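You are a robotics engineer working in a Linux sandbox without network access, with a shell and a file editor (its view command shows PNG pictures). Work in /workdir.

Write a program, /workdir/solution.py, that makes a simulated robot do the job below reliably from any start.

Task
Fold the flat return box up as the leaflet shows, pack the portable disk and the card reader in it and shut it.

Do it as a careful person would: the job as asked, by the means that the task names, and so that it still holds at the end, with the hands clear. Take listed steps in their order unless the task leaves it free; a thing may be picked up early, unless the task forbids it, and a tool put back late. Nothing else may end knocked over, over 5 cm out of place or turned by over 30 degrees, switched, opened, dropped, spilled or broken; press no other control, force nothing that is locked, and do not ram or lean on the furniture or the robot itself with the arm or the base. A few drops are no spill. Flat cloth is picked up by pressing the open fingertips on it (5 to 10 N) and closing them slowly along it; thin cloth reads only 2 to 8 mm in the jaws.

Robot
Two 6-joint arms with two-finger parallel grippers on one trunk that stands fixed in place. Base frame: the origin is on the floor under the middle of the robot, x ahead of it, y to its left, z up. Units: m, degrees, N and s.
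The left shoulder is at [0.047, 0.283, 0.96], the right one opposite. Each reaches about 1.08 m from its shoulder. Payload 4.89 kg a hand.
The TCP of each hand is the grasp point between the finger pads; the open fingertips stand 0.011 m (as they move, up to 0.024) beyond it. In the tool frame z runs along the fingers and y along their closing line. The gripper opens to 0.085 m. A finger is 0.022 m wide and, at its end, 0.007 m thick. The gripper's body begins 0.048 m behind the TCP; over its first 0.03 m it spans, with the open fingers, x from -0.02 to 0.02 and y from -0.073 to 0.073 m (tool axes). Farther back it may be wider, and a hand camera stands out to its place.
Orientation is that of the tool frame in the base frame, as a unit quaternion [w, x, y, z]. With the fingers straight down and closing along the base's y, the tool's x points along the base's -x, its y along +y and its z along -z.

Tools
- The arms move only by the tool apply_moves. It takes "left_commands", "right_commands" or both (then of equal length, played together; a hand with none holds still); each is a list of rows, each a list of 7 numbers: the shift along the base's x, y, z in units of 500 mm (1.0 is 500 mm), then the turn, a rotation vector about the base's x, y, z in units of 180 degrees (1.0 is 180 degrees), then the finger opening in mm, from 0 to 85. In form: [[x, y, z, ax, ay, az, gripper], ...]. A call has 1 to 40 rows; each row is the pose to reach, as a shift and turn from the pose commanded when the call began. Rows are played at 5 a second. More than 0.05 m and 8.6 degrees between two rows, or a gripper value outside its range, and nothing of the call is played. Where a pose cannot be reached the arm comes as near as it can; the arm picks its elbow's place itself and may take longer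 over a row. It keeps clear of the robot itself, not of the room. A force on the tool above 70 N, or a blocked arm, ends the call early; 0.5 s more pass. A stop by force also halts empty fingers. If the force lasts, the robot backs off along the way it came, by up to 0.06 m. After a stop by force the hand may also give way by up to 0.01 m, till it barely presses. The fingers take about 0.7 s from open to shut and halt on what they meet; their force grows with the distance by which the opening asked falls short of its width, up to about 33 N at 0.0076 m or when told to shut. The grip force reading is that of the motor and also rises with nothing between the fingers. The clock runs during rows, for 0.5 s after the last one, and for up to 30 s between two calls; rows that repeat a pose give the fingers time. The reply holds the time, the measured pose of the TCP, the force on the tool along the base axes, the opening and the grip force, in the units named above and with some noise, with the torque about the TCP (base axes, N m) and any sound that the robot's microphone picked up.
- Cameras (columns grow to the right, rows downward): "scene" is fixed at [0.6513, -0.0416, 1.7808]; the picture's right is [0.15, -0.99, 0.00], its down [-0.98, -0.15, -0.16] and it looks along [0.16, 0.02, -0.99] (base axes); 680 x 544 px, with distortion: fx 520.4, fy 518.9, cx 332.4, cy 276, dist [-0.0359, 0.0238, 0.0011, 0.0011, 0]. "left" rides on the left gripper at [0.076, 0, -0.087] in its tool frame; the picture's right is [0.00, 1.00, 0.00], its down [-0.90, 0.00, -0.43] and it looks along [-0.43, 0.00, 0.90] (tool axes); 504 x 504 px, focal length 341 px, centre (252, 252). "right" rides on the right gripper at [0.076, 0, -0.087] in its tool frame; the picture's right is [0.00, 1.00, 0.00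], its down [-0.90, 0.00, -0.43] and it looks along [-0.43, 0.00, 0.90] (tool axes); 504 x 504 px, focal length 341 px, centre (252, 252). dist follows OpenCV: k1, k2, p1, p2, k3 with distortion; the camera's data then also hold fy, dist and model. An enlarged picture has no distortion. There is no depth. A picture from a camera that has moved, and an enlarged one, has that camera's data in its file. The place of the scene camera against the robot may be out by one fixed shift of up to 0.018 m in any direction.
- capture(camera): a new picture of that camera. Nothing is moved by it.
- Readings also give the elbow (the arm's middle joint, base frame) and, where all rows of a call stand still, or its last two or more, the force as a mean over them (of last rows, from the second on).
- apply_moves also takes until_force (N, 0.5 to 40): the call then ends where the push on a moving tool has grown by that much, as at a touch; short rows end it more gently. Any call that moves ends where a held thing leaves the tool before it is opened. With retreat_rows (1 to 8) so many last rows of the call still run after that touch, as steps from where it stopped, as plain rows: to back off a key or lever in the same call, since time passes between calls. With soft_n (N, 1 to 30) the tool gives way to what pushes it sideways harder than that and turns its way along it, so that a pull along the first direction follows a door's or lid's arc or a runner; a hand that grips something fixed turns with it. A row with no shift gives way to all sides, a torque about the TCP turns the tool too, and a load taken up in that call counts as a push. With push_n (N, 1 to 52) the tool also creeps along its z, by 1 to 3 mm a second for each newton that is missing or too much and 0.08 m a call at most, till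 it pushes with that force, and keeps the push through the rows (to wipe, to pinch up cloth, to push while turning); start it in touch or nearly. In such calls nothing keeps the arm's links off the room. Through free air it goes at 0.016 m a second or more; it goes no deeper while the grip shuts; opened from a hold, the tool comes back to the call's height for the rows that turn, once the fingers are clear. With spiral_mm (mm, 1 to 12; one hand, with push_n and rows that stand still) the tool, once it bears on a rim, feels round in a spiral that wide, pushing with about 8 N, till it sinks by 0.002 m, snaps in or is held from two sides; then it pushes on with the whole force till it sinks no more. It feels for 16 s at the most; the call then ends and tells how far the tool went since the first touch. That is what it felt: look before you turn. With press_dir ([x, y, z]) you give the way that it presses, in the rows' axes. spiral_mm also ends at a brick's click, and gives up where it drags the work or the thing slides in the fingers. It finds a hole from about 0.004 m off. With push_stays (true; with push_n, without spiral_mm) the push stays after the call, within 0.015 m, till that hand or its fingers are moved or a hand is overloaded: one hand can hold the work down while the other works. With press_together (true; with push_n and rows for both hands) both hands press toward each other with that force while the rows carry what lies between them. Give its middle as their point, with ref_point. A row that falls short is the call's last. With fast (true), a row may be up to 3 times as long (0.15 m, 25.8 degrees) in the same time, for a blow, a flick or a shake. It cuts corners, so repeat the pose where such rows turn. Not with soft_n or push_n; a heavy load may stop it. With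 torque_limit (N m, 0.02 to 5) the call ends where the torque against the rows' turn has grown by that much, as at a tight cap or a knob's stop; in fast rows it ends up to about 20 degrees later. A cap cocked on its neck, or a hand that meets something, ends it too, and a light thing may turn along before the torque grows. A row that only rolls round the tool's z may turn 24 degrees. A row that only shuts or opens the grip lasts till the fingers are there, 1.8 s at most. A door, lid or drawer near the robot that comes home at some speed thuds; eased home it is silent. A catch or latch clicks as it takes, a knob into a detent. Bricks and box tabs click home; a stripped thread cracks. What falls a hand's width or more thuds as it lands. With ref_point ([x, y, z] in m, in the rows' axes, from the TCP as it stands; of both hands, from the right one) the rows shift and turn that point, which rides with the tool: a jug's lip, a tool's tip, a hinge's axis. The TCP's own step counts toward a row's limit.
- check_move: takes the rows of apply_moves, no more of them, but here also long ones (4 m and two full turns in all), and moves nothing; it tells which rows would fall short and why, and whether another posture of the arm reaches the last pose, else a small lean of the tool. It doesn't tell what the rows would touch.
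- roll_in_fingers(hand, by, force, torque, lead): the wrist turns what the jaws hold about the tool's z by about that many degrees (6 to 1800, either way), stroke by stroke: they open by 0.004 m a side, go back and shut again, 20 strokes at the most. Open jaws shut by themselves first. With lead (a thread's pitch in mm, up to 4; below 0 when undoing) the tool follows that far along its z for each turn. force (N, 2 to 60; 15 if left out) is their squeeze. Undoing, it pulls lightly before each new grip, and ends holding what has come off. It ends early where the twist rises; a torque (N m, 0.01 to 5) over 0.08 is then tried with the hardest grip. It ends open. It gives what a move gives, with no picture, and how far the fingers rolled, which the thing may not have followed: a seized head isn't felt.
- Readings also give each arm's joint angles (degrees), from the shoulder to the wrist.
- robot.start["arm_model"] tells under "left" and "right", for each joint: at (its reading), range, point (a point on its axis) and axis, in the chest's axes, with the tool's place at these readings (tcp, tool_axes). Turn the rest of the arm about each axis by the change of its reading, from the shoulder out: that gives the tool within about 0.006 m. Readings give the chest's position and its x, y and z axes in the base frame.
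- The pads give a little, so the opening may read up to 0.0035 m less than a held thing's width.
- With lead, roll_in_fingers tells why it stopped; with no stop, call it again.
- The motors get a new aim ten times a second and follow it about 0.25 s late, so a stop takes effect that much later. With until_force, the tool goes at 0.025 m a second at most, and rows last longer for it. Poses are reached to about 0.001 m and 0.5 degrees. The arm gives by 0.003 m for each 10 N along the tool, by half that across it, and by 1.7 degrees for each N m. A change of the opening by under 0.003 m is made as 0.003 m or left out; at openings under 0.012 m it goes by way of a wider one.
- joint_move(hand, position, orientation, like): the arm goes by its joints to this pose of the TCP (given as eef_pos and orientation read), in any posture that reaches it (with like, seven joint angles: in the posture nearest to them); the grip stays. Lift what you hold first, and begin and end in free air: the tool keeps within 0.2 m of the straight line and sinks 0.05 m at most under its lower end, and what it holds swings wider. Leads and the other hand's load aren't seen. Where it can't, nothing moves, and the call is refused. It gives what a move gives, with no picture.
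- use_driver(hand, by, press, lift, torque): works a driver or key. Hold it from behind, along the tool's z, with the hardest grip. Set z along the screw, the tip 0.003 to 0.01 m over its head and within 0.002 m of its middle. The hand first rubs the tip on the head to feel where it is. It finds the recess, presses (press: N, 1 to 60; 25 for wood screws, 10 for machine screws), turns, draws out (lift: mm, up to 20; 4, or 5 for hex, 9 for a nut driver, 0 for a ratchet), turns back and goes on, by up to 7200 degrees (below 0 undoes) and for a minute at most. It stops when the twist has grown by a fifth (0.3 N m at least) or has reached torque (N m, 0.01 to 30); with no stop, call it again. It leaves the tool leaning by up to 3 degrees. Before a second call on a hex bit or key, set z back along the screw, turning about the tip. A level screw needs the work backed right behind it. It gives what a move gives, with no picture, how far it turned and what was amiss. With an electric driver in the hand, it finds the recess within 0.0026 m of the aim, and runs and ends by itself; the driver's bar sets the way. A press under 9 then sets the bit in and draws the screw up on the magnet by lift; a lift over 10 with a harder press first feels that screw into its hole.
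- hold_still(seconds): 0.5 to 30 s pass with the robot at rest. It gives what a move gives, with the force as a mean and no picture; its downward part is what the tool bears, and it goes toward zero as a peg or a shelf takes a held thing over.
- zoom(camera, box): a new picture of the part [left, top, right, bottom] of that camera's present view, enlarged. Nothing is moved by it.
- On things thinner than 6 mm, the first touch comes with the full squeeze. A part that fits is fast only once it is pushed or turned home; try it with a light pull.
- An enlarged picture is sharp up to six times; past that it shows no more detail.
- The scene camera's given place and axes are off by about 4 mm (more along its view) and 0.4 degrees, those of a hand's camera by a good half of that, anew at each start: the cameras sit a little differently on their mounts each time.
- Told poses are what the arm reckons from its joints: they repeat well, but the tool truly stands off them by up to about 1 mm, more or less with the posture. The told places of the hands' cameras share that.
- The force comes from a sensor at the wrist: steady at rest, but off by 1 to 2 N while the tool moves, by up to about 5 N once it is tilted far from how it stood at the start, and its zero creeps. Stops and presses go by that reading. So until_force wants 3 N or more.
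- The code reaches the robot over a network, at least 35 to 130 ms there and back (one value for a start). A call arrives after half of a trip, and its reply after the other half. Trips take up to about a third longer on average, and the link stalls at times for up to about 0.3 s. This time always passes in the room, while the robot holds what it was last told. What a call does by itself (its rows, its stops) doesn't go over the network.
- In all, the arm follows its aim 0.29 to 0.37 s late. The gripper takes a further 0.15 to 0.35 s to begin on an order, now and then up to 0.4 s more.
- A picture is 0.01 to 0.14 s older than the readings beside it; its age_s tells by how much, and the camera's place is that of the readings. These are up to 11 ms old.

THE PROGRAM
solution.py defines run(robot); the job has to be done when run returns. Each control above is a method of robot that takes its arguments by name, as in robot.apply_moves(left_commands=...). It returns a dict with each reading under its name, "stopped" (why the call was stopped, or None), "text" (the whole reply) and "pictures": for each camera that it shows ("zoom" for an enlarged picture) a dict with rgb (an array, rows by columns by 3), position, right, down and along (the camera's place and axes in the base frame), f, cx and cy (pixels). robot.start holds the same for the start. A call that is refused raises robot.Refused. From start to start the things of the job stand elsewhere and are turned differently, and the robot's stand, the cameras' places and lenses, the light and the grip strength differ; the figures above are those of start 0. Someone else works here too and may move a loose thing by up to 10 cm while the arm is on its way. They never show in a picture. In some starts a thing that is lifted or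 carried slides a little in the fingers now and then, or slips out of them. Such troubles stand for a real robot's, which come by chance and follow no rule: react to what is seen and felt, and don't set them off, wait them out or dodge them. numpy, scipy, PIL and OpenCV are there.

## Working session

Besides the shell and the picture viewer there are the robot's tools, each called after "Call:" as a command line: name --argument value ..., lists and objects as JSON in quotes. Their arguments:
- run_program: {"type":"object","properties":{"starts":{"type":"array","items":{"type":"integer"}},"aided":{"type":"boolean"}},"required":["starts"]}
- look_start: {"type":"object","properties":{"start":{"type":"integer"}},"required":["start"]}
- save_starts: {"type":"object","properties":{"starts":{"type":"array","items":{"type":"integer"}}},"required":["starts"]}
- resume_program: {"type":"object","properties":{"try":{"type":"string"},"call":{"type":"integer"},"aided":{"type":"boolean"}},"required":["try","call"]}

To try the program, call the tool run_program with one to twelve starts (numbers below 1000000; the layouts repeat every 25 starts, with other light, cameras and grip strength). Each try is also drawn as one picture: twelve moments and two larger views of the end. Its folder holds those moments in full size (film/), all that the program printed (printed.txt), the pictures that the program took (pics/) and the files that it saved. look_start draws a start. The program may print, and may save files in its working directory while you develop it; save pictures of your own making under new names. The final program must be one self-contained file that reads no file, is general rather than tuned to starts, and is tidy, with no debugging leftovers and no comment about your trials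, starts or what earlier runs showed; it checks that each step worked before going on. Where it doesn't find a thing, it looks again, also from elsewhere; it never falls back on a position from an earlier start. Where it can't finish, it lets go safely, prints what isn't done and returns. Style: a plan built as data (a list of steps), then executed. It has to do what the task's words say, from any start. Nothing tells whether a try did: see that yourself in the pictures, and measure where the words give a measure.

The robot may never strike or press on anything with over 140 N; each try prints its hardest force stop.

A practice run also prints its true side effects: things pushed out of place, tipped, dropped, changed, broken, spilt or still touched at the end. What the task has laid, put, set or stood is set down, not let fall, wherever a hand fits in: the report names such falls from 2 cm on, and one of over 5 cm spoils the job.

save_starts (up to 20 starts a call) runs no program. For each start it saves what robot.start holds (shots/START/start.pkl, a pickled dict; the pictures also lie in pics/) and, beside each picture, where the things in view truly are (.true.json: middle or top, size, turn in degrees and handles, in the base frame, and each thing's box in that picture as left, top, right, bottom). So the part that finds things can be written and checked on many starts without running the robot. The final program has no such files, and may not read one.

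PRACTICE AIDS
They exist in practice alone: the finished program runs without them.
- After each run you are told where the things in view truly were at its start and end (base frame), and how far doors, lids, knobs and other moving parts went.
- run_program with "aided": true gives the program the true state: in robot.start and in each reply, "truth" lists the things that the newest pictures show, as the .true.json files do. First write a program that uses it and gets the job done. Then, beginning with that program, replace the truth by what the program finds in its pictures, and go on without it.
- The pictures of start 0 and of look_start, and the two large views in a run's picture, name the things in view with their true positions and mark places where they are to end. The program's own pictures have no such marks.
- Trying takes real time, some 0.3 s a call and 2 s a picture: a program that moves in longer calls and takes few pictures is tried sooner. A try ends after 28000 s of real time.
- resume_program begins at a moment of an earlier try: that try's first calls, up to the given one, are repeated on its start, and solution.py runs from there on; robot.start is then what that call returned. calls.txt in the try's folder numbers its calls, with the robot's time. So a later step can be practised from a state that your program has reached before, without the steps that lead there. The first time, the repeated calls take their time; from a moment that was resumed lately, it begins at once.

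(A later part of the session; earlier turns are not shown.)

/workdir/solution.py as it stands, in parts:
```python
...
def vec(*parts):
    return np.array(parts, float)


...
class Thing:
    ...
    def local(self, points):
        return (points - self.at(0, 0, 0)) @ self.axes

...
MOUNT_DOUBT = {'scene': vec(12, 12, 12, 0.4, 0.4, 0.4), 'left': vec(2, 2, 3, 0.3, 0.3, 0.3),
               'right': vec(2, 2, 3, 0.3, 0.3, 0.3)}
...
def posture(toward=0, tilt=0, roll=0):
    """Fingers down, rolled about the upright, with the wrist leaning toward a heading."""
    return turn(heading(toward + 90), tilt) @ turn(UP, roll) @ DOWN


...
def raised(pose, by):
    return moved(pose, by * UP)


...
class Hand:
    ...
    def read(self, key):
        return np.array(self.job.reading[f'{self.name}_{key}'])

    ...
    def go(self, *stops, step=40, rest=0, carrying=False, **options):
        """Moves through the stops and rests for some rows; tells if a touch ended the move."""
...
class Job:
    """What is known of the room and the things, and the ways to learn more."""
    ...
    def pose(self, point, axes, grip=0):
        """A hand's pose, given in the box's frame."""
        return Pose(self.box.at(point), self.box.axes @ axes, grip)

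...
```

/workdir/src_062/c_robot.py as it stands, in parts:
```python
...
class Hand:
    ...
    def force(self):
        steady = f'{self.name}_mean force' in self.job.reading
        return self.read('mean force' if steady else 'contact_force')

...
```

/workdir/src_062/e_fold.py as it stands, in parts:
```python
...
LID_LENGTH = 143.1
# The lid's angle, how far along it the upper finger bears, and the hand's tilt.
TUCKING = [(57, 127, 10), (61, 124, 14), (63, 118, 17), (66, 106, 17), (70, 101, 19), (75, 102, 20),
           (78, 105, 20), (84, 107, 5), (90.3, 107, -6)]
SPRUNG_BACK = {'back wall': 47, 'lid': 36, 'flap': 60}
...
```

View /workdir/cmp_end.png

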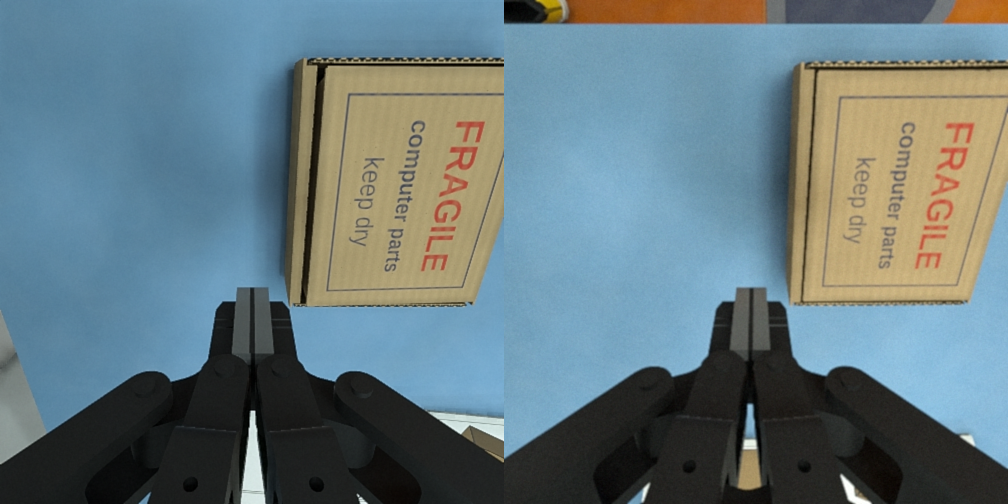

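```bash
cd /workdir && cat > x4.py <<'E'

import pickle,base64
np.set_printoptions(precision=1,suppress=True,linewidth=200)
def short(k): return ''.join(w[0] for w in k.split())+('' if len(k)>3 else 'id')
def truth(j):
    T={}
    for c in ('scene','right','left'):
        tr=j.robot.capture(camera=c)['truth']
        for t in (tr['things'] if isinstance(tr,dict) else tr): T[t['name'].replace('flat return box','').strip()]=t
    return T
def show(j,tag):
    T=truth(j)
    print(tag,'R',j.box.local(j.right.tip),j.right.force,'L',j.box.local(j.left.tip),j.left.force,' '.join(f"{short(k)} {t['now']:.1f}" for k,t in sorted(T.items()) if short(k) in('bw','lid','lf','iw','wt','llw','rlw','ls','rs')))
def run(robot):
    robot.start={**robot.hold_still(seconds=0.5),'arm_model':pickle.loads(base64.b64decode(MODEL))}
    j=Job(robot); j.mounts={c:np.zeros(6) for c in MOUNT_DOUBT}
    j.box.pose=vec(*POSE); j.box.floor=FLOOR
    j.right.aim=j.right.aim._replace(grip=40 if j.right.gap>20 else 0); j.left.aim=j.left.aim._replace(grip=0)
    trial(j)
E
cat > b4.py <<'E'
import glob,base64,sys
src=''.join(open(f).read() for f in sorted(glob.glob('src/*.py')))
m=base64.b64encode(open(glob.glob('runs/059_start1008')[0]+'/model.pkl','rb').read()).decode()
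open('solution.py','w').write(src+f'\nMODEL={m!r}\n'+open('x4.py').read()+open(sys.argv[1]).read())
E
cat > t1.py <<'E'
POSE=(744,125,0); FLOOR=740
def trial(j):
    box,right,left=j.box,j.right,j.left
    behind = posture(90, 40, -90)
    def via(axes, *points): return [j.pose((0, *point), axes) for point in points]
    show(j,'pressed')
    left.go(*via(behind, (110, 55), (120, 110)), step=20); show(j,'left off')
    for k in range(6):
        right.go(raised(right.aim,3),rest=1); show(j,'up')
    right.go(raised(right.aim,20),rest=1); show(j,'clear')
    j.robot.hold_still(seconds=10); show(j,'later')
E
python3 b4.py t1.py
```

```text
(no output)
```

Call:
resume_program --try "062_start2012" --call 279 --aided true

```text
start 2012: the program ran to its end; ended at 740 s after 40 calls; force stops 0; side effects: none; picture: runs/063_start2012/film.png
truly, at the start (base frame, m): flat return box middle [0.824, 0.169, 0.741], turned 7.0 degrees; portable disk middle [0.7, -0.188, 0.748], turned 78.0 degrees; flat return box inside top [0.824, 0.171, 0.743], turned 7.0 degrees; card reader middle [0.891, -0.192, 0.748], turned 177.0 degrees; flat return box left back ear middle [0.695, 0.256, 0.741], turned to 0.0 degrees (shut 90.0, open 0.0); flat return box left side middle [0.707, 0.154, 0.741], turned to -0.0 degrees (shut 90.0, open 0.0); flat return box left lid wing middle [0.693, 0.358, 0.741], turned to 0.0 degrees (shut 90.0, open 0.0); flat return box left front ear middle [0.72, 0.052, 0.741], turned to -0.0 degrees (shut 90.0, open 0.0); flat return box back wall middle [0.812, 0.271, 0.741], turned to -0.0 degrees (shut 90.0, open 0.0); flat return box lid middle [0.799, 0.369, 0.741], turned to 0.0 degrees (shut 90.0, open 0.0); flat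 return box front wall middle [0.837, 0.066, 0.741], turned to -0.0 degrees (shut 90.0, open 0.0); flat return box wall top middle [0.841, 0.037, 0.741], turned to -0.0 degrees (shut 90.0, open 0.0); flat return box lid flap middle [0.788, 0.461, 0.741], turned to 0.0 degrees (shut 90.0, open 0.0); flat return box inner wall middle [0.845, 0.008, 0.741], turned to -0.0 degrees (shut 90.0, open 0.0)
truly, at the end (base frame, m): flat return box middle [0.744, 0.125, 0.741], turned 0.0 degrees; flat return box wall top middle [0.744, 0.051, 0.795], turned to 85.6 degrees (shut 90.0, open 0.0); flat return box lid flap middle [0.744, 0.06, 0.776], turned to 88.5 degrees (shut 90.0, open 0.0); flat return box lid middle [0.744, 0.132, 0.796], turned to 91.0 degrees (shut 90.0, open 0.0); flat return box inner wall middle [0.744, 0.055, 0.769], turned to 93.6 degrees (shut 90.0, open 0.0); flat return box front wall middle [0.744, 0.048, 0.768], turned to 89.5 degrees (shut 90.0, open 0.0); flat return box left front ear middle [0.682, 0.051, 0.768], turned to 89.6 degrees (shut 90.0, open 0.0); flat return box back wall middle [0.743, 0.203, 0.768], turned to 87.5 degrees (shut 90.0, open 0.0); flat return box left lid wing middle [0.656, 0.128, 0.776], turned to 88.0 degrees (shut 90.0, open 0.0); flat return box left side middle [0.652, 0.124, 0.768], turned to 89.6 degrees (shut 90.0, open 0.0); flat return box right side middle [0.835, 0.125, 0.768], turned to 89.2 degrees (shut 90.0, open 0.0); leaflet middle [1.117, 0.184, 0.873], turned -97.0 degrees
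truly, parts that move: flat return box left back ear turns from 90 (shut) to 0 (open) degrees: 0 at the start, -78.8 to 90.1 on the way, 89.8 at the end; flat return box left side turns from 90 (shut) to 0 (open) degrees: -0 at the start, -0 to 161.5 on the way, 89.6 at the end; flat return box left lid wing turns from 90 (shut) to 0 (open) degrees: 0 at the start, 0 to 166.4 on the way, 88 at the end; flat return box left front ear turns from 90 (shut) to 0 (open) degrees: -0 at the start, -78.8 to 90.5 on the way, 89.6 at the end; flat return box back wall turns from 90 (shut) to 0 (open) degrees: -0 at the start, -0.9 to 90.5 on the way, 87.5 at the end; flat return box lid turns from 90 (shut) to 0 (open) degrees: 0 at the start, -0.2 to 91 on the way, 91 at the end; flat return box front wall turns from 90 (shut) to 0 (open) degrees: -0 at the start, -0 to 90.5 on the way, 89.5 at the end; flat return box wall top turns from 90 (shut) to 0 (open) degrees: -0 at the start, -0 to 87.3 on the way, 85.6 at the end
pressed R [ -0.4 -51.6  57.1] [-1.  -0.6  1.1] L [-1.5 86.  40.6] [0.4 2.4 1.6] bw 90.2 iw 93.6 llw 88.0 ls 89.6 lid 89.7 lf 90.5 rlw 87.9 rs 89.2 wt 85.6
left off R [ -0.4 -51.6  57. ] [-1.  -0.5  1.2] L [ -0.6 118.7 110.1] [0.5 1.4 1.7] bw 90.1 iw 93.6 llw 88.0 ls 89.6 lid 89.9 lf 90.2 rs 89.2 wt 85.6
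up R [ -0.1 -52.   59.9] [-0.7 -0.3  0. ] L [ -0.5 118.8 110.1] [0.8 2.  1.6] bw 87.5 iw 93.6 llw 88.0 ls 89.6 lid 91.0 lf 88.5 rs 89.2 wt 85.6
up R [  0.  -51.6  63. ] [-0.7  0.4 -0.2] L [ -0.5 118.8 110.2] [0.7 1.8 1.5] bw 87.5 iw 93.6 llw 88.0 ls 89.6 lid 91.0 lf 88.5 rs 89.2 wt 85.6
up R [ -0.1 -51.8  66.4] [-0.8  0.3  0. ] L [ -0.5 118.8 110.1] [0.6 1.7 1.3] bw 87.5 iw 93.6 llw 88.0 ls 89.6 lid 91.0 lf 88.5 rs 89.2 wt 85.6
up R [  0.  -51.7  68.6] [-0.7 -0.1  0. ] L [ -0.5 118.8 110.1] [0.5 1.8 1.7] bw 87.5 iw 93.6 llw 88.0 ls 89.6 lid 91.0 lf 88.5 rs 89.2 wt 85.6
up R [ -0.2 -51.6  72. ] [-0.7 -0.3 -0.5] L [ -0.6 118.8 110.2] [0.4 1.7 1.9] bw 87.5 iw 93.6 llw 88.0 ls 89.6 lid 91.0 lf 88.5 rs 89.2 wt 85.6
up R [ -0.1 -51.7  74.9] [-0.9  0.4 -0.3] L [ -0.5 118.8 110.2] [0.9 1.8 1.5] bw 87.5 iw 93.6 llw 88.0 ls 89.6 lid 91.0 lf 88.5 rs 89.2 wt 85.6
clear R [ -0.1 -51.9  94.6] [-1.   0.2 -0.2] L [ -0.5 118.8 110.1] [0.3 1.7 1.7] bw 87.5 iw 93.6 llw 88.0 ls 89.6 lid 91.0 lf 88.5 rs 89.2 wt 85.6
later R [ -0.1 -51.9  94.6] [-1.   0.2 -0.2] L [ -0.5 118.8 110.1] [0.3 1.7 1.7] bw 87.5 iw 93.6 llw 88.0 ls 89.6 lid 91.0 lf 88.5 rs 89.2 wt 85.6
```

```bash
cd /workdir && cat > t1.py <<'E'
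POSE=(744,125,0); FLOOR=740
def trial(j):
    box,right,left=j.box,j.right,j.left
    behind = posture(90, 40, -90)
    def via(axes, *points): return [j.pose((0, *point), axes) for point in points]
    show(j,'pressed')
    for k in range(5):
        right.go(raised(right.aim,-1.5),rest=2); print(j.reading.get('heard')); show(j,'down')
        if right.force[2]>12: break
    left.go(*via(behind, (110, 55), (120, 110)), step=20); show(j,'left off')
    for k in range(5):
        right.go(raised(right.aim,3),rest=1); show(j,'up')
    right.go(raised(right.aim,20),rest=1); show(j,'clear')
    j.robot.hold_still(seconds=10); show(j,'later')
E
python3 b4.py t1.py
```

```text
(no output)
```

Call:
resume_program --try "062_start2012" --call 279 --aided true

```text
start 2012: the program ran to its end; ended at 746 s after 56 calls; force stops 0; side effects: none; picture: runs/064_start2012/film.png
truly, at the start (base frame, m): flat return box middle [0.824, 0.169, 0.741], turned 7.0 degrees; portable disk middle [0.7, -0.188, 0.748], turned 78.0 degrees; flat return box inside top [0.824, 0.171, 0.743], turned 7.0 degrees; card reader middle [0.891, -0.192, 0.748], turned 177.0 degrees; flat return box left back ear middle [0.695, 0.256, 0.741], turned to 0.0 degrees (shut 90.0, open 0.0); flat return box left side middle [0.707, 0.154, 0.741], turned to -0.0 degrees (shut 90.0, open 0.0); flat return box left lid wing middle [0.693, 0.358, 0.741], turned to 0.0 degrees (shut 90.0, open 0.0); flat return box left front ear middle [0.72, 0.052, 0.741], turned to -0.0 degrees (shut 90.0, open 0.0); flat return box back wall middle [0.812, 0.271, 0.741], turned to -0.0 degrees (shut 90.0, open 0.0); flat return box lid middle [0.799, 0.369, 0.741], turned to 0.0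 degrees (shut 90.0, open 0.0); flat return box front wall middle [0.837, 0.066, 0.741], turned to -0.0 degrees (shut 90.0, open 0.0); flat return box wall top middle [0.841, 0.037, 0.741], turned to -0.0 degrees (shut 90.0, open 0.0); flat return box lid flap middle [0.788, 0.461, 0.741], turned to 0.0 degrees (shut 90.0, open 0.0); flat return box inner wall middle [0.845, 0.008, 0.741], turned to -0.0 degrees (shut 90.0, open 0.0)
truly, at the end (base frame, m): flat return box wall top middle [0.744, 0.051, 0.795], turned to 85.6 degrees (shut 90.0, open 0.0); flat return box lid middle [0.744, 0.13, 0.791], turned to 92.7 degrees (shut 90.0, open 0.0); flat return box inner wall middle [0.744, 0.055, 0.769], turned to 93.6 degrees (shut 90.0, open 0.0); flat return box lid flap middle [0.744, 0.059, 0.766], turned to 87.5 degrees (shut 90.0, open 0.0); flat return box front wall middle [0.744, 0.048, 0.768], turned to 89.5 degrees (shut 90.0, open 0.0); flat return box left front ear middle [0.682, 0.051, 0.768], turned to 89.6 degrees (shut 90.0, open 0.0); flat return box back wall middle [0.743, 0.201, 0.768], turned to 89.9 degrees (shut 90.0, open 0.0); flat return box left lid wing middle [0.656, 0.127, 0.771], turned to 88.1 degrees (shut 90.0, open 0.0); flat return box left side middle [0.652, 0.124, 0.768], turned to 89.6 degrees (shut 90.0, open 0.0); flat return box right side middle [0.835, 0.125, 0.768], turned to 89.5 degrees (shut 90.0, open 0.0); leaflet middle [1.117, 0.184, 0.873], turned -97.0 degrees
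truly, parts that move: flat return box left back ear turns from 90 (shut) to 0 (open) degrees: 0 at the start, 0 to 0 on the way, 0 at the end; flat return box left side turns from 90 (shut) to 0 (open) degrees: -0 at the start, -0 to 89.6 on the way, 89.6 at the end; flat return box left lid wing turns from 90 (shut) to 0 (open) degrees: 0 at the start, 0 to 88.1 on the way, 88.1 at the end; flat return box left front ear turns from 90 (shut) to 0 (open) degrees: -0 at the start, -0 to 89.6 on the way, 89.6 at the end; flat return box back wall turns from 90 (shut) to 0 (open) degrees: -0 at the start, -0 to 90.3 on the way, 89.9 at the end; flat return box lid turns from 90 (shut) to 0 (open) degrees: 0 at the start, 0 to 92.7 on the way, 92.7 at the end; flat return box front wall turns from 90 (shut) to 0 (open) degrees: -0 at the start, -0 to 89.5 on the way, 89.5 at the end; flat return box wall top turns from 90 (shut) to 0 (open) degrees: -0 at the start, -0 to 85.6 on the way, 85.6 at the end
pressed R [ -0.4 -51.6  57.1] [-1.  -0.6  1.1] L [-1.5 86.  40.6] [0.4 2.4 1.6] bw 90.2 iw 93.6 llw 88.0 ls 89.6 lid 89.7 lf 90.5 rs 89.2 wt 85.6
None
down R [ -0.3 -51.7  55.5] [-0.6 -0.5  1.6] L [-1.5 86.  40.6] [0.4 2.5 1.6] bw 90.2 iw 93.6 llw 88.0 ls 89.6 lid 90.6 lf 89.6 rs 89.3 wt 85.6
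None
down R [ -0.2 -52.   53.9] [-0.6 -0.3  1.4] L [-1.5 86.  40.6] [0.4 2.6 1.6] bw 90.2 iw 93.6 llw 88.0 ls 89.6 lid 91.5 lf 88.7 rs 89.4 wt 85.6
None
down R [ -0.1 -51.8  52.5] [-0.8 -0.1  2. ] L [-1.5 86.  40.6] [0.5 2.5 1.6] bw 90.2 iw 93.6 llw 88.1 ls 89.6 lid 92.3 lf 87.9 rs 89.5 wt 85.6
None
down R [ -0.1 -51.8  52.4] [-1.3 -0.2  4.4] L [-1.5 86.1 40.6] [0.5 2.6 1.5] bw 90.2 iw 93.6 llw 88.1 ls 89.6 lid 92.5 lf 87.7 rs 89.5 wt 85.6
None
down R [ -0.1 -51.7  52.3] [-1.7 -0.6  6.5] L [-1.5 86.1 40.7] [0.6 2.8 1.5] bw 90.1 iw 93.6 llw 88.1 ls 89.6 lid 92.6 lf 87.6 rs 89.5 wt 85.6
left off R [ -0.  -51.7  52.2] [-1.7 -0.5  6.6] L [ -0.4 119.2 109.6] [0.5 1.5 1.1] bw 90.0 iw 93.6 llw 88.1 ls 89.6 lid 92.7 lf 87.5 rs 89.5 wt 85.6
up R [ -0.1 -51.7  52.5] [-0.5  0.1  1.4] L [ -0.3 119.1 109.5] [0.9 1.7 1.2] bw 90.0 iw 93.6 llw 88.1 ls 89.6 lid 92.7 lf 87.5 rs 89.5 wt 85.6
up R [ -0.3 -51.5  54.7] [-0.6  0.2 -0.4] L [ -0.3 119.2 109.5] [0.6 1.7 1.2] bw 89.9 iw 93.6 llw 88.1 ls 89.6 lid 92.7 lf 87.5 rs 89.5 wt 85.6
up R [ -0.3 -51.3  57.9] [-0.8  0.  -0.5] L [ -0.2 119.2 109.5] [0.5 1.8 1.3] bw 89.9 iw 93.6 llw 88.1 ls 89.6 lid 92.7 lf 87.5 rs 89.5 wt 85.6
up R [ -0.1 -51.5  61.3] [-0.6  0.2 -0.2] L [ -0.3 119.1 109.5] [0.7 1.9 1.4] bw 89.9 iw 93.6 llw 88.1 ls 89.6 lid 92.7 lf 87.5 rs 89.5 wt 85.6
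up R [ -0.3 -51.4  64.3] [-0.8  0.2 -0.6] L [ -0.3 119.2 109.5] [0.7 1.7 1.1] bw 89.9 iw 93.6 llw 88.1 ls 89.6 lid 92.7 lf 87.5 rs 89.5 wt 85.6
clear R [ -0.7 -51.7  83.9] [-0.7 -0.1 -0.3] L [ -0.2 119.2 109.4] [0.6 1.9 1. ] bw 89.9 iw 93.6 llw 88.1 ls 89.6 lid 92.7 lf 87.5 rs 89.5 wt 85.6
later R [ -0.7 -51.7  83.9] [-0.7 -0.1 -0.3] L [ -0.2 119.2 109.4] [0.6 1.9 1. ] bw 89.9 iw 93.6 llw 88.1 ls 89.6 lid 92.7 lf 87.5 rs 89.5 wt 85.6
```

```bash
cd /workdir && cat > t1.py <<'E'
POSE=(744,125,0); FLOOR=740
def trial(j):
    box,right,left=j.box,j.right,j.left
    behind = posture(90, 40, -90)
    def via(axes, *points): return [j.pose((0, *point), axes) for point in points]
    show(j,'pressed'); p=right.aim; l=left.aim
    for d in (1.5,2.5,3.5,5):
        left.go(l,step=5,rest=1)
        right.go(raised(p,-d),step=2,rest=3); show(j,f'down {d}')
        left.go(*via(behind, (110, 55)), step=20)
        right.go(raised(p,20),step=6,rest=1); j.robot.hold_still(seconds=5); show(j,'clear')
E
python3 b4.py t1.py
```

```text
(no output)
```

Call:
resume_program --try "062_start2012" --call 279 --aided true

```text
start 2012: the program ran to its end; ended at 774 s after 48 calls; force stops 0; side effects: none; picture: runs/065_start2012/film.png
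truly, at the start (base frame, m): flat return box middle [0.824, 0.169, 0.741], turned 7.0 degrees; portable disk middle [0.7, -0.188, 0.748], turned 78.0 degrees; flat return box inside top [0.824, 0.171, 0.743], turned 7.0 degrees; card reader middle [0.891, -0.192, 0.748], turned 177.0 degrees; flat return box left back ear middle [0.695, 0.256, 0.741], turned to 0.0 degrees (shut 90.0, open 0.0); flat return box left side middle [0.707, 0.154, 0.741], turned to -0.0 degrees (shut 90.0, open 0.0); flat return box left lid wing middle [0.693, 0.358, 0.741], turned to 0.0 degrees (shut 90.0, open 0.0); flat return box left front ear middle [0.72, 0.052, 0.741], turned to -0.0 degrees (shut 90.0, open 0.0); flat return box back wall middle [0.812, 0.271, 0.741], turned to -0.0 degrees (shut 90.0, open 0.0); flat return box lid middle [0.799, 0.369, 0.741], turned to 0.0 degrees (shut 90.0, open 0.0); flat return box front wall middle [0.837, 0.066, 0.741], turned to -0.0 degrees (shut 90.0, open 0.0); flat return box wall top middle [0.841, 0.037, 0.741], turned to -0.0 degrees (shut 90.0, open 0.0); flat return box lid flap middle [0.788, 0.461, 0.741], turned to 0.0 degrees (shut 90.0, open 0.0); flat return box inner wall middle [0.845, 0.008, 0.741], turned to -0.0 degrees (shut 90.0, open 0.0)
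truly, at the end (base frame, m): flat return box wall top middle [0.744, 0.05, 0.795], turned to 85.6 degrees (shut 90.0, open 0.0); flat return box back wall middle [0.743, 0.2, 0.768], turned to 89.9 degrees (shut 90.0, open 0.0); flat return box lid middle [0.744, 0.129, 0.791], turned to 92.7 degrees (shut 90.0, open 0.0); flat return box inner wall middle [0.744, 0.054, 0.769], turned to 93.6 degrees (shut 90.0, open 0.0); flat return box lid flap middle [0.744, 0.057, 0.766], turned to 87.5 degrees (shut 90.0, open 0.0); flat return box front wall middle [0.744, 0.047, 0.768], turned to 89.5 degrees (shut 90.0, open 0.0); flat return box left front ear middle [0.682, 0.05, 0.768], turned to 89.6 degrees (shut 90.0, open 0.0); flat return box left lid wing middle [0.656, 0.126, 0.771], turned to 88.0 degrees (shut 90.0, open 0.0); flat return box left side middle [0.652, 0.123, 0.768], turned to 89.6 degrees (shut 90.0, open 0.0); flat return box right side middle [0.835, 0.124, 0.768], turned to 89.5 degrees (shut 90.0, open 0.0); leaflet middle [1.117, 0.184, 0.873], turned -97.0 degrees
truly, parts that move: flat return box left back ear turns from 90 (shut) to 0 (open) degrees: 0 at the start, 0 to 0 on the way, 0 at the end; flat return box left side turns from 90 (shut) to 0 (open) degrees: -0 at the start, -0 to 89.6 on the way, 89.6 at the end; flat return box left lid wing turns from 90 (shut) to 0 (open) degrees: 0 at the start, 0 to 88.1 on the way, 88 at the end; flat return box left front ear turns from 90 (shut) to 0 (open) degrees: -0 at the start, -0 to 89.6 on the way, 89.6 at the end; flat return box back wall turns from 90 (shut) to 0 (open) degrees: -0 at the start, -0 to 90.3 on the way, 89.9 at the end; flat return box lid turns from 90 (shut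) to 0 (open) degrees: 0 at the start, 0 to 92.7 on the way, 92.7 at the end; flat return box front wall turns from 90 (shut) to 0 (open) degrees: -0 at the start, -0 to 89.5 on the way, 89.5 at the end; flat return box wall top turns from 90 (shut) to 0 (open) degrees: -0 at the start, -0 to 85.6 on the way, 85.6 at the end
pressed R [ -0.4 -51.6  57.1] [-1.  -0.6  1.1] L [-1.5 86.  40.6] [0.4 2.4 1.6] bw 90.2 iw 93.6 llw 88.0 ls 89.6 lid 89.7 lf 90.5 rs 89.2 wt 85.6
down 1.5 R [ -0.3 -52.1  55.6] [-0.7 -1.   1.9] L [-2.3 85.8 40.4] [1.1 3.8 1.6] bw 90.3 iw 93.6 llw 88.0 ls 89.6 lid 90.5 lf 89.7 rs 89.3 wt 85.6
clear R [ -0.2 -51.6  76.4] [-0.8  0.  -0.5] L [ -0.9 108.8  55.4] [0.6 1.8 1. ] bw 90.1 iw 93.6 llw 88.0 ls 89.6 lid 90.8 lf 89.5 rs 89.3 wt 85.6
down 2.5 R [ -0.2 -51.7  54.3] [-0.9 -0.5  1.9] L [-1.9 85.2 40.8] [0.3 2.8 1.3] bw 90.3 iw 93.6 llw 88.0 ls 89.6 lid 91.3 lf 89.0 rs 89.4 wt 85.6
clear R [  0.1 -51.3  76.9] [-0.9 -0.5 -0.6] L [ -0.9 108.9  55.3] [1.2 2.  1.3] bw 90.1 iw 93.6 llw 88.0 ls 89.6 lid 91.5 lf 88.8 rs 89.4 wt 85.6
down 3.5 R [ -0.1 -51.6  53.4] [-0.5 -0.3  1.7] L [-2.2 85.3 40.5] [0.6 1.8 1.6] bw 89.9 iw 93.6 llw 88.0 ls 89.6 lid 92.2 lf 88.0 rs 89.5 wt 85.6
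clear R [ -0.1 -51.1  76.6] [-0.7 -0.3 -0.2] L [ -0.8 108.9  54.6] [1.1 2.  1.1] bw 89.9 iw 93.6 llw 88.0 ls 89.6 lid 92.2 lf 88.0 rs 89.5 wt 85.6
down 5 R [ -0.7 -51.5  52.4] [-0.9 -0.2  2.6] L [-2.3 84.8 40.5] [0.9 2.6 1.8] bw 89.9 iw 93.6 llw 88.1 ls 89.6 lid 92.6 lf 87.5 rs 89.5 wt 85.6
clear R [ -0.2 -51.4  76.7] [-0.7 -0.1 -0.3] L [ -1.  109.   55.4] [0.7 1.4 1.4] bw 89.9 iw 93.6 llw 88.0 ls 89.6 lid 92.7 lf 87.5 rs 89.5 wt 85.6
```

```bash
cd /workdir && sed -i 's/(84, 107, 5), (90.3, 107, -6)\]/(84, 107, 5), (91.7, 107, -6)]/' src/e_fold.py && grep -n "91.7" src/*.py && python3 - <<'E'
import glob
fs=sorted(glob.glob('src/*.py'))
for f in fs:
    s=open(f).read().strip('\n')+'\n'
    if f!=fs[-1]: s+='\n\n'
    open(f,'w').write(s)
E
python3 - <<'E'
s=open('/workdir/src/e_fold.py').read()
old="# The lid's angle, how far along it the upper finger bears, and the hand's tilt.\n"
assert old in s
s=s.replace(old,"# The lid's angle, how far along it the upper finger bears, and the hand's tilt.  The lid ends a\n# little below level, since it springs back.\n")
open('/workdir/src/e_fold.py','w').write(s)
E
python3 build.py final && awk 'length>100' solution.py | wc -l && diff solution_062.py solution.py
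```

```text
src/e_fold.py:308:           (78, 105, 20), (84, 107, 5), (91.7, 107, -6)]
0
391a392
> 
638d638
< 
794a795
> 
1099c1100,1101
< # The lid's angle, how far along it the upper finger bears, and the hand's tilt.
---
> # The lid's angle, how far along it the upper finger bears, and the hand's tilt.  The lid ends a
> # little below level, since it springs back.
1101c1103
<            (78, 105, 20), (84, 107, 5), (90.3, 107, -6)]
---
>            (78, 105, 20), (84, 107, 5), (91.7, 107, -6)]
```

Call:
run_program --starts '[3012,3008,3007,3019,3021,3022,3023,3002,3005,3009,3010,3015]'

```text
start 3012: the program ran to its end; ended at 850 s after 314 calls; force stops 0; side effects: none; picture: runs/066_start3012/film.png
truly, at the start (base frame, m): flat return box middle [0.824, 0.169, 0.741], turned 7.0 degrees; portable disk middle [0.7, -0.188, 0.748], turned 78.0 degrees; flat return box inside top [0.824, 0.171, 0.743], turned 7.0 degrees; card reader middle [0.891, -0.192, 0.748], turned 177.0 degrees; flat return box left back ear middle [0.695, 0.256, 0.741], turned to 0.0 degrees (shut 90.0, open 0.0); flat return box left lid wing middle [0.693, 0.358, 0.741], turned to 0.0 degrees (shut 90.0, open 0.0); flat return box left side middle [0.707, 0.154, 0.741], turned to -0.0 degrees (shut 90.0, open 0.0); flat return box left front ear middle [0.72, 0.052, 0.741], turned to -0.0 degrees (shut 90.0, open 0.0); flat return box back wall middle [0.812, 0.271, 0.741], turned to -0.0 degrees (shut 90.0, open 0.0); flat return box lid middle [0.799, 0.369, 0.741], turned to 0.0 degrees (shut 90.0, open 0.0); flat return box inner wall middle [0.845, 0.008, 0.741], turned to -0.0 degrees (shut 90.0, open 0.0)
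truly, at the end (base frame, m): flat return box middle [0.741, 0.125, 0.741], turned 0.0 degrees; portable disk middle [0.791, 0.128, 0.751], turned -87.0 degrees; flat return box inside top [0.741, 0.127, 0.743], turned 0.0 degrees; card reader middle [0.718, 0.127, 0.751], turned -90.0 degrees; flat return box left back ear middle [0.678, 0.198, 0.768], turned to 89.8 degrees (shut 90.0, open 0.0); flat return box left front ear middle [0.679, 0.052, 0.768], turned to 89.6 degrees (shut 90.0, open 0.0); flat return box wall top middle [0.741, 0.052, 0.795], turned to 88.3 degrees (shut 90.0, open 0.0); flat return box back wall middle [0.741, 0.202, 0.768], turned to 90.3 degrees (shut 90.0, open 0.0); flat return box front wall middle [0.741, 0.048, 0.768], turned to 89.5 degrees (shut 90.0, open 0.0); flat return box inner wall middle [0.741, 0.056, 0.769], turned to 91.0 degrees (shut 90.0, open 0.0); flat return box lid flap middle [0.741, 0.059, 0.768], turned to 88.8 degrees (shut 90.0, open 0.0); flat return box left lid wing middle [0.653, 0.127, 0.772], turned to 88.0 degrees (shut 90.0, open 0.0); flat return box left side middle [0.649, 0.125, 0.768], turned to 89.4 degrees (shut 90.0, open 0.0); flat return box right back ear middle [0.803, 0.199, 0.768], turned to 89.8 degrees (shut 90.0, open 0.0)
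truly, parts that move: flat return box left back ear turns from 90 (shut) to 0 (open) degrees: 0 at the start, -78.9 to 90.1 on the way, 89.8 at the end; flat return box left lid wing turns from 90 (shut) to 0 (open) degrees: 0 at the start, 0 to 164.7 on the way, 88 at the end; flat return box left side turns from 90 (shut) to 0 (open) degrees: -0 at the start, -0 to 161.5 on the way, 89.4 at the end; flat return box left front ear turns from 90 (shut) to 0 (open) degrees: -0 at the start, -78.8 to 90.1 on the way, 89.6 at the end; flat return box back wall turns from 90 (shut) to 0 (open) degrees: -0 at the start, -1 to 90.5 on the way, 90.3 at the end; flat return box lid turns from 90 (shut) to 0 (open) degrees: 0 at the start, -0.2 to 91.4 on the way, 91.4 at the end; flat return box inner wall turns from 90 (shut) to 0 (open) degrees: -0 at the start, -0.2 to 125.8 on the way, 91 at the end; flat return box lid flap turns from 90 (shut) to 0 (open) degrees: 0 at the start, 0 to 129.4 on the way, 88.8 at the end
Could not crease the near wing: the left wing fell back.
Could not pack the portable disk: stopped in row 27 (right hand): the held thing left the tool; the commanded pose is now the measured one.
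Done.

start 3008: the program ran to its end; ended at 756 s after 281 calls; force stops 0; side effects: none; picture: runs/066_start3008/film.png
truly, at the start (base frame, m): flat return box middle [0.81, 0.241, 0.741], turned -148.0 degrees; portable disk middle [0.782, -0.096, 0.748], turned -90.0 degrees; flat return box inside top [0.811, 0.24, 0.743], turned -148.0 degrees; card reader middle [0.915, -0.113, 0.748], turned -31.0 degrees; flat return box inner wall middle [0.724, 0.379, 0.741], turned to -0.0 degrees (shut 90.0, open 0.0); flat return box wall top middle [0.74, 0.354, 0.741], turned to -0.0 degrees (shut 90.0, open 0.0); flat return box front wall middle [0.755, 0.329, 0.741], turned to -0.0 degrees (shut 90.0, open 0.0); flat return box right front ear middle [0.656, 0.265, 0.741], turned to -0.0 degrees (shut 90.0, open 0.0); flat return box left front ear middle [0.856, 0.391, 0.741], turned to -0.0 degrees (shut 90.0, open 0.0); flat return box right side middle [0.71, 0.178, 0.741], turned to -0.0 degrees (shut 90.0, open 0.0); flat return box left side middle [0.91, 0.304, 0.741], turned to -0.0 degrees (shut 90.0, open 0.0); flat return box back wall middle [0.865, 0.154, 0.741], turned to -0.0 degrees (shut 90.0, open 0.0); flat return box right back ear middle [0.765, 0.092, 0.741], turned to 0.0 degrees (shut 90.0, open 0.0)
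truly, at the end (base frame, m): flat return box middle [0.768, 0.123, 0.741], turned 0.0 degrees; portable disk middle [0.815, 0.127, 0.751], turned -85.0 degrees; flat return box inside top [0.768, 0.125, 0.743], turned 0.0 degrees; card reader middle [0.743, 0.127, 0.751], turned 89.0 degrees; flat return box left back ear middle [0.706, 0.197, 0.768], turned to 89.7 degrees (shut 90.0, open 0.0); flat return box left front ear middle [0.705, 0.051, 0.768], turned to 89.6 degrees (shut 90.0, open 0.0); flat return box wall top middle [0.767, 0.05, 0.795], turned to 87.3 degrees (shut 90.0, open 0.0); flat return box back wall middle [0.769, 0.2, 0.768], turned to 90.1 degrees (shut 90.0, open 0.0); flat return box front wall middle [0.767, 0.047, 0.768], turned to 89.5 degrees (shut 90.0, open 0.0); flat return box inner wall middle [0.768, 0.054, 0.769], turned to 91.9 degrees (shut 90.0, open 0.0); flat return box lid flap middle [0.768, 0.057, 0.768], turned to 88.6 degrees (shut 90.0, open 0.0)
truly, parts that move: flat return box inner wall turns from 90 (shut) to 0 (open) degrees: -0 at the start, -0.3 to 127.1 on the way, 91.9 at the end; flat return box wall top turns from 90 (shut) to 0 (open) degrees: -0 at the start, -0 to 89 on the way, 87.3 at the end; flat return box front wall turns from 90 (shut) to 0 (open) degrees: -0 at the start, -0 to 90.5 on the way, 89.5 at the end; flat return box right front ear turns from 90 (shut) to 0 (open) degrees: -0 at the start, -78.4 to 90.1 on the way, 89.6 at the end; flat return box left front ear turns from 90 (shut) to 0 (open) degrees: -0 at the start, -78.9 to 90.1 on the way, 89.6 at the end; flat return box right side turns from 90 (shut) to 0 (open) degrees: -0 at the start, -0 to 161.2 on the way, 89.4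 at the end; flat return box left side turns from 90 (shut) to 0 (open) degrees: -0 at the start, -0 to 161.8 on the way, 89.6 at the end; flat return box back wall turns from 90 (shut) to 0 (open) degrees: -0 at the start, -1.1 to 90.5 on the way, 90.1 at the end
Done.

start 3007: the program ran to its end; ended at 713 s after 275 calls; force stops 0; side effects: none; picture: runs/066_start3007/film.png
truly, at the start (base frame, m): flat return box middle [0.826, 0.149, 0.741], turned -15.0 degrees; portable disk middle [0.833, -0.213, 0.748], turned 141.0 degrees; flat return box inside top [0.827, 0.151, 0.743], turned -15.0 degrees; card reader middle [0.96, -0.09, 0.748], turned 83.0 degrees; flat return box left back ear middle [0.738, 0.278, 0.741], turned to 0.0 degrees (shut 90.0, open 0.0); flat return box left lid wing middle [0.775, 0.374, 0.741], turned to 0.0 degrees (shut 90.0, open 0.0); flat return box left side middle [0.712, 0.179, 0.741], turned to -0.0 degrees (shut 90.0, open 0.0); flat return box back wall middle [0.852, 0.249, 0.741], turned to -0.0 degrees (shut 90.0, open 0.0); flat return box lid middle [0.877, 0.344, 0.741], turned to 0.0 degrees (shut 90.0, open 0.0); flat return box left front ear middle [0.686, 0.08, 0.741], turned to -0.0 degrees (shut 90.0, open 0.0); flat return box lid flap middle [0.901, 0.434, 0.741], turned to 0.0 degrees (shut 90.0, open 0.0)
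truly, at the end (base frame, m): flat return box middle [0.767, 0.126, 0.741], turned 0.0 degrees; portable disk middle [0.816, 0.128, 0.751], turned 93.0 degrees; flat return box inside top [0.767, 0.127, 0.743], turned 0.0 degrees; card reader middle [0.744, 0.128, 0.751], turned 90.0 degrees; laser pickup middle [0.728, 0.75, 0.745], turned -80.0 degrees; flat return box left back ear middle [0.704, 0.199, 0.768], turned to 89.8 degrees (shut 90.0, open 0.0); flat return box left front ear middle [0.705, 0.052, 0.768], turned to 89.6 degrees (shut 90.0, open 0.0); flat return box wall top middle [0.768, 0.052, 0.795], turned to 86.7 degrees (shut 90.0, open 0.0); flat return box back wall middle [0.767, 0.202, 0.768], turned to 90.3 degrees (shut 90.0, open 0.0); spindle platter middle [0.828, 0.73, 0.745], turned -90.0 degrees; flat return box front wall middle [0.768, 0.049, 0.768], turned to 89.5 degrees (shut 90.0, open 0.0); flat return box inner wall middle [0.768, 0.056, 0.769], turned to 92.5 degrees (shut 90.0, open 0.0); flat return box lid flap middle [0.768, 0.059, 0.769], turned to 89.1 degrees (shut 90.0, open 0.0); flat return box left lid wing middle [0.68, 0.127, 0.772], turned to 88.0 degrees (shut 90.0, open 0.0)
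truly, parts that move: flat return box left back ear turns from 90 (shut) to 0 (open) degrees: 0 at the start, -78.9 to 90.1 on the way, 89.8 at the end; flat return box left lid wing turns from 90 (shut) to 0 (open) degrees: 0 at the start, 0 to 164.6 on the way, 88 at the end; flat return box left side turns from 90 (shut) to 0 (open) degrees: -0 at the start, -0 to 161.6 on the way, 89.4 at the end; flat return box back wall turns from 90 (shut) to 0 (open) degrees: -0 at the start, -1.1 to 90.5 on the way, 90.3 at the end; flat return box lid turns from 90 (shut) to 0 (open) degrees: 0 at the start, -0.2 to 91.2 on the way, 91.2 at the end; flat return box left front ear turns from 90 (shut) to 0 (open) degrees: -0 at the start, -78.8 to 90.2 on the way, 89.6 at the end; flat return box lid flap turns from 90 (shut) to 0 (open) degrees: 0 at the start, 0 to 131.8 on the way, 89.1 at the end; flat return box inner wall turns from 90 (shut) to 0 (open) degrees: -0 at the start, -0.4 to 125.1 on the way, 92.5 at the end
Done.

start 3019: the program ran to its end; ended at 760 s after 287 calls; force stops 0; side effects: none; picture: runs/066_start3019/film.png
truly, at the start (base frame, m): flat return box middle [0.755, 0.198, 0.741], turned 22.0 degrees; portable disk middle [0.752, -0.058, 0.748], turned 84.0 degrees; flat return box inside top [0.755, 0.199, 0.743], turned 22.0 degrees; card reader middle [0.96, -0.058, 0.748], turned -71.0 degrees; flat return box back wall middle [0.717, 0.294, 0.741], turned to -0.0 degrees (shut 90.0, open 0.0); flat return box lid middle [0.681, 0.385, 0.741], turned to -0.0 degrees (shut 90.0, open 0.0); flat return box left back ear middle [0.608, 0.25, 0.741], turned to 0.0 degrees (shut 90.0, open 0.0); flat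 return box left lid wing middle [0.58, 0.348, 0.741], turned to 0.0 degrees (shut 90.0, open 0.0); flat return box right back ear middle [0.827, 0.336, 0.741], turned to 0.0 degrees (shut 90.0, open 0.0); flat return box right lid wing middle [0.78, 0.427, 0.741], turned to 0.0 degrees (shut 90.0, open 0.0); flat return box lid flap middle [0.647, 0.472, 0.741], turned to 0.0 degrees (shut 90.0, open 0.0); flat return box left side middle [0.645, 0.154, 0.741], turned to 0.0 degrees (shut 90.0, open 0.0); flat return box right side middle [0.865, 0.241, 0.741], turned to -0.0 degrees (shut 90.0, open 0.0); flat return box front wall middle [0.793, 0.102, 0.741], turned to -0.0 degrees (shut 90.0, open 0.0); flat return box left front ear middle [0.683, 0.059, 0.741], turned to -0.0 degrees (shut 90.0, open 0.0); flat return box wall top middle [0.804, 0.074, 0.741], turned to -0.0 degrees (shut 90.0, open 0.0)
truly, at the end (base frame, m): flat return box middle [0.743, 0.122, 0.741], turned 0.0 degrees; portable disk middle [0.79, 0.127, 0.751], turned -84.0 degrees; flat return box inside top [0.743, 0.124, 0.743], turned 0.0 degrees; card reader middle [0.718, 0.125, 0.751], turned -90.0 degrees; laser pickup middle [0.678, 0.75, 0.745], turned -80.0 degrees; flat return box left back ear middle [0.681, 0.196, 0.768], turned to 89.7 degrees (shut 90.0, open 0.0); flat return box left front ear middle [0.681, 0.049, 0.768], turned to 89.6 degrees (shut 90.0, open 0.0); spindle platter middle [0.778, 0.73, 0.745], turned -90.0 degrees; flat return box wall top middle [0.743, 0.049, 0.795], turned to 86.5 degrees (shut 90.0, open 0.0); flat return box back wall middle [0.743, 0.199, 0.768], turned to 90.1 degrees (shut 90.0, open 0.0); flat return box front wall middle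 [0.743, 0.046, 0.768], turned to 89.5 degrees (shut 90.0, open 0.0); flat return box inner wall middle [0.743, 0.053, 0.769], turned to 92.7 degrees (shut 90.0, open 0.0); flat return box lid flap middle [0.743, 0.056, 0.769], turned to 88.9 degrees (shut 90.0, open 0.0); flat return box left lid wing middle [0.655, 0.125, 0.772], turned to 88.1 degrees (shut 90.0, open 0.0); flat return box left side middle [0.652, 0.123, 0.768], turned to 89.8 degrees (shut 90.0, open 0.0)
truly, parts that move: flat return box back wall turns from 90 (shut) to 0 (open) degrees: -0 at the start, -1.1 to 90.5 on the way, 90.1 at the end; flat return box lid turns from 90 (shut) to 0 (open) degrees: -0 at the start, -0.2 to 91.3 on the way, 91.3 at the end; flat return box left back ear turns from 90 (shut) to 0 (open) degrees: 0 at the start, -78.9 to 90.1 on the way, 89.7 at the end; flat return box left lid wing turns from 90 (shut) to 0 (open) degrees: 0 at the start, 0 to 166 on the way, 88.1 at the end; flat return box right back ear turns from 90 (shut) to 0 (open) degrees: 0 at the start, -78.5 to 90.1 on the way, 89.7 at the end; flat return box right lid wing turns from 90 (shut) to 0 (open) degrees: 0 at the start, 0 to 166.5 on the way, 88 at the end; flat return box lid flap turns from 90 (shut) to 0 (open) degrees: 0 at the start, 0 to 128.5 on the way, 88.9 at the end; flat return box left side turns from 90 (shut) to 0 (open) degrees: 0 at the start, 0 to 161.9 on the way, 89.8 at the end
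Done.

start 3021: the program ran to its end; ended at 731 s after 279 calls; force stops 0; side effects: none; picture: runs/066_start3021/film.png
truly, at the start (base frame, m): flat return box middle [0.804, 0.178, 0.741], turned 1.0 degrees; portable disk middle [0.752, -0.11, 0.748], turned 17.0 degrees; flat return box inside top [0.804, 0.179, 0.743], turned 1.0 degrees; card reader middle [0.994, -0.121, 0.748], turned -47.0 degrees; flat return box left back ear middle [0.685, 0.279, 0.741], turned to 0.0 degrees (shut 90.0, open 0.0); flat return box left lid wing middle [0.694, 0.381, 0.741], turned to 0.0 degrees (shut 90.0, open 0.0); flat return box left side middle [0.686, 0.176, 0.741], turned to -0.0 degrees (shut 90.0, open 0.0); flat return box back wall middle [0.803, 0.281, 0.741], turned to -0.0 degrees (shut 90.0, open 0.0); flat return box lid middle [0.802, 0.379, 0.741], turned to 0.0 degrees (shut 90.0, open 0.0); flat return box left front ear middle [0.687, 0.074, 0.741], turned to -0.0 degrees (shut 90.0, open 0.0); flat return box lid flap middle [0.8, 0.472, 0.741], turned to 0.0 degrees (shut 90.0, open 0.0); flat return box inner wall middle [0.806, 0.015, 0.741], turned to -0.0 degrees (shut 90.0, open 0.0); flat return box wall top middle [0.806, 0.045, 0.741], turned to -0.0 degrees (shut 90.0, open 0.0); flat return box front wall middle [0.805, 0.074, 0.741], turned to -0.0 degrees (shut 90.0, open 0.0)
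truly, at the end (base frame, m): flat return box middle [0.74, 0.122, 0.741], turned 0.0 degrees; portable disk middle [0.786, 0.125, 0.751], turned -84.0 degrees; flat return box inside top [0.74, 0.124, 0.743], turned 0.0 degrees; card reader middle [0.715, 0.124, 0.751], turned 90.0 degrees; flat return box left back ear middle [0.678, 0.196, 0.768], turned to 89.6 degrees (shut 90.0, open 0.0); flat return box left front ear middle [0.678, 0.049, 0.768], turned to 89.6 degrees (shut 90.0, open 0.0); flat return box wall top middle [0.74, 0.049, 0.795], turned to 87.1 degrees (shut 90.0, open 0.0); flat return box back wall middle [0.74, 0.199, 0.768], turned to 90.0 degrees (shut 90.0, open 0.0); flat return box front wall middle [0.74, 0.046, 0.768], turned to 89.5 degrees (shut 90.0, open 0.0); flat return box inner wall middle [0.74, 0.053, 0.769], turned to 92.2 degrees (shut 90.0, open 0.0); flat return box lid flap middle [0.74, 0.056, 0.77], turned to 89.3 degrees (shut 90.0, open 0.0); flat return box left lid wing middle [0.652, 0.124, 0.773], turned to 88.0 degrees (shut 90.0, open 0.0); flat return box left side middle [0.648, 0.122, 0.768], turned to 89.8 degrees (shut 90.0, open 0.0); flat return box right back ear middle [0.802, 0.196, 0.768], turned to 89.6 degrees (shut 90.0, open 0.0)
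truly, parts that move: flat return box left back ear turns from 90 (shut) to 0 (open) degrees: 0 at the start, -78.8 to 90.1 on the way, 89.6 at the end; flat return box left lid wing turns from 90 (shut) to 0 (open) degrees: 0 at the start, 0 to 166.3 on the way, 88 at the end; flat return box left side turns from 90 (shut) to 0 (open) degrees: -0 at the start, -0 to 161.7 on the way, 89.8 at the end; flat return box back wall turns from 90 (shut) to 0 (open) degrees: -0 at the start, -1.1 to 90.5 on the way, 90 at the end; flat return box lid turns from 90 (shut) to 0 (open) degrees: 0 at the start, -0.2 to 90.9 on the way, 90.9 at the end; flat return box left front ear turns from 90 (shut) to 0 (open) degrees: -0 at the start, -78.8 to 90.1 on the way, 89.6 at the end; flat return box lid flap turns from 90 (shut) to 0 (open) degrees: 0 at the start, 0 to 128.4 on the way, 89.3 at the end; flat return box inner wall turns from 90 (shut) to 0 (open) degrees: -0 at the start, -0.1 to 125.3 on the way, 92.2 at the end
Done.

start 3022: the program ran to its end; ended at 817 s after 310 calls; force stops 0; side effects: none; picture: runs/066_start3022/film.png
truly, at the start (base frame, m): flat return box middle [0.774, 0.243, 0.741], turned -14.0 degrees; portable disk middle [0.795, -0.149, 0.748], turned 13.0 degrees; flat return box inside top [0.774, 0.245, 0.743], turned -14.0 degrees; card reader middle [0.816, -0.012, 0.748], turned 162.0 degrees; flat return box left side middle [0.659, 0.271, 0.741], turned to -0.0 degrees (shut 90.0, open 0.0); flat return box left front ear middle [0.635, 0.172, 0.741], turned to -0.0 degrees (shut 90.0, open 0.0); flat return box left back ear middle [0.684, 0.371, 0.741], turned to 0.0 degrees (shut 90.0, open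 0.0); flat return box front wall middle [0.75, 0.143, 0.741], turned to -0.0 degrees (shut 90.0, open 0.0); flat return box wall top middle [0.742, 0.114, 0.741], turned to -0.0 degrees (shut 90.0, open 0.0); flat return box inner wall middle [0.735, 0.086, 0.741], turned to 0.0 degrees (shut 90.0, open 0.0); flat return box back wall middle [0.798, 0.344, 0.741], turned to -0.0 degrees (shut 90.0, open 0.0); flat return box left lid wing middle [0.718, 0.468, 0.741], turned to 0.0 degrees (shut 90.0, open 0.0); flat return box lid middle [0.822, 0.439, 0.741], turned to 0.0 degrees (shut 90.0, open 0.0); flat return box right side middle [0.889, 0.216, 0.741], turned to -0.0 degrees (shut 90.0, open 0.0); flat return box right front ear middle [0.864, 0.116, 0.741], turned to -0.0 degrees (shut 90.0, open 0.0); flat return box right back ear middle [0.913, 0.315, 0.741], turned to 0.0 degrees (shut 90.0, open 0.0)
truly, at the end (base frame, m): flat return box middle [0.769, 0.124, 0.741], turned 0.0 degrees; flat return box left back ear middle [0.706, 0.197, 0.768], turned to 89.5 degrees (shut 90.0, open 0.0); flat return box left front ear middle [0.707, 0.05, 0.768], turned to 89.6 degrees (shut 90.0, open 0.0); flat return box wall top middle [0.769, 0.05, 0.795], turned to 86.8 degrees (shut 90.0, open 0.0); laser pickup middle [0.728, 0.8, 0.745], turned -80.0 degrees; flat return box back wall middle [0.769, 0.201, 0.768], turned to 88.6 degrees (shut 90.0, open 0.0); flat return box front wall middle [0.769, 0.047, 0.768], turned to 89.5 degrees (shut 90.0, open 0.0); flat return box inner wall middle [0.769, 0.054, 0.769], turned to 92.4 degrees (shut 90.0, open 0.0); flat return box lid flap middle [0.769, 0.058, 0.769], turned to 87.2 degrees (shut 90.0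, open 0.0)
truly, parts that move: flat return box left side turns from 90 (shut) to 0 (open) degrees: -0 at the start, -0 to 161.9 on the way, 89.5 at the end; flat return box left front ear turns from 90 (shut) to 0 (open) degrees: -0 at the start, -78.9 to 90.4 on the way, 89.6 at the end; flat return box left back ear turns from 90 (shut) to 0 (open) degrees: 0 at the start, -78.8 to 90.1 on the way, 89.5 at the end; flat return box front wall turns from 90 (shut) to 0 (open) degrees: -0 at the start, -0 to 90.6 on the way, 89.5 at the end; flat return box wall top turns from 90 (shut) to 0 (open) degrees: -0 at the start, -0 to 87.9 on the way, 86.8 at the end; flat return box inner wall turns from 90 (shut) to 0 (open) degrees: 0 at the start, -0.3 to 125.6 on the way, 92.4 at the end; flat return box back wall turns from 90 (shut) to 0 (open) degrees: -0 at the start, -1.1 to 90.5 on the way, 88.6 at the end; flat return box left lid wing turns from 90 (shut) to 0 (open) degrees: 0 at the start, 0 to 166.8 on the way, 88 at the end
Could not shut the box: the lid did not stay down.
Done.

start 3023: the program ran to its end; ended at 744 s after 285 calls; force stops 0; side effects: none; picture: runs/066_start3023/film.png
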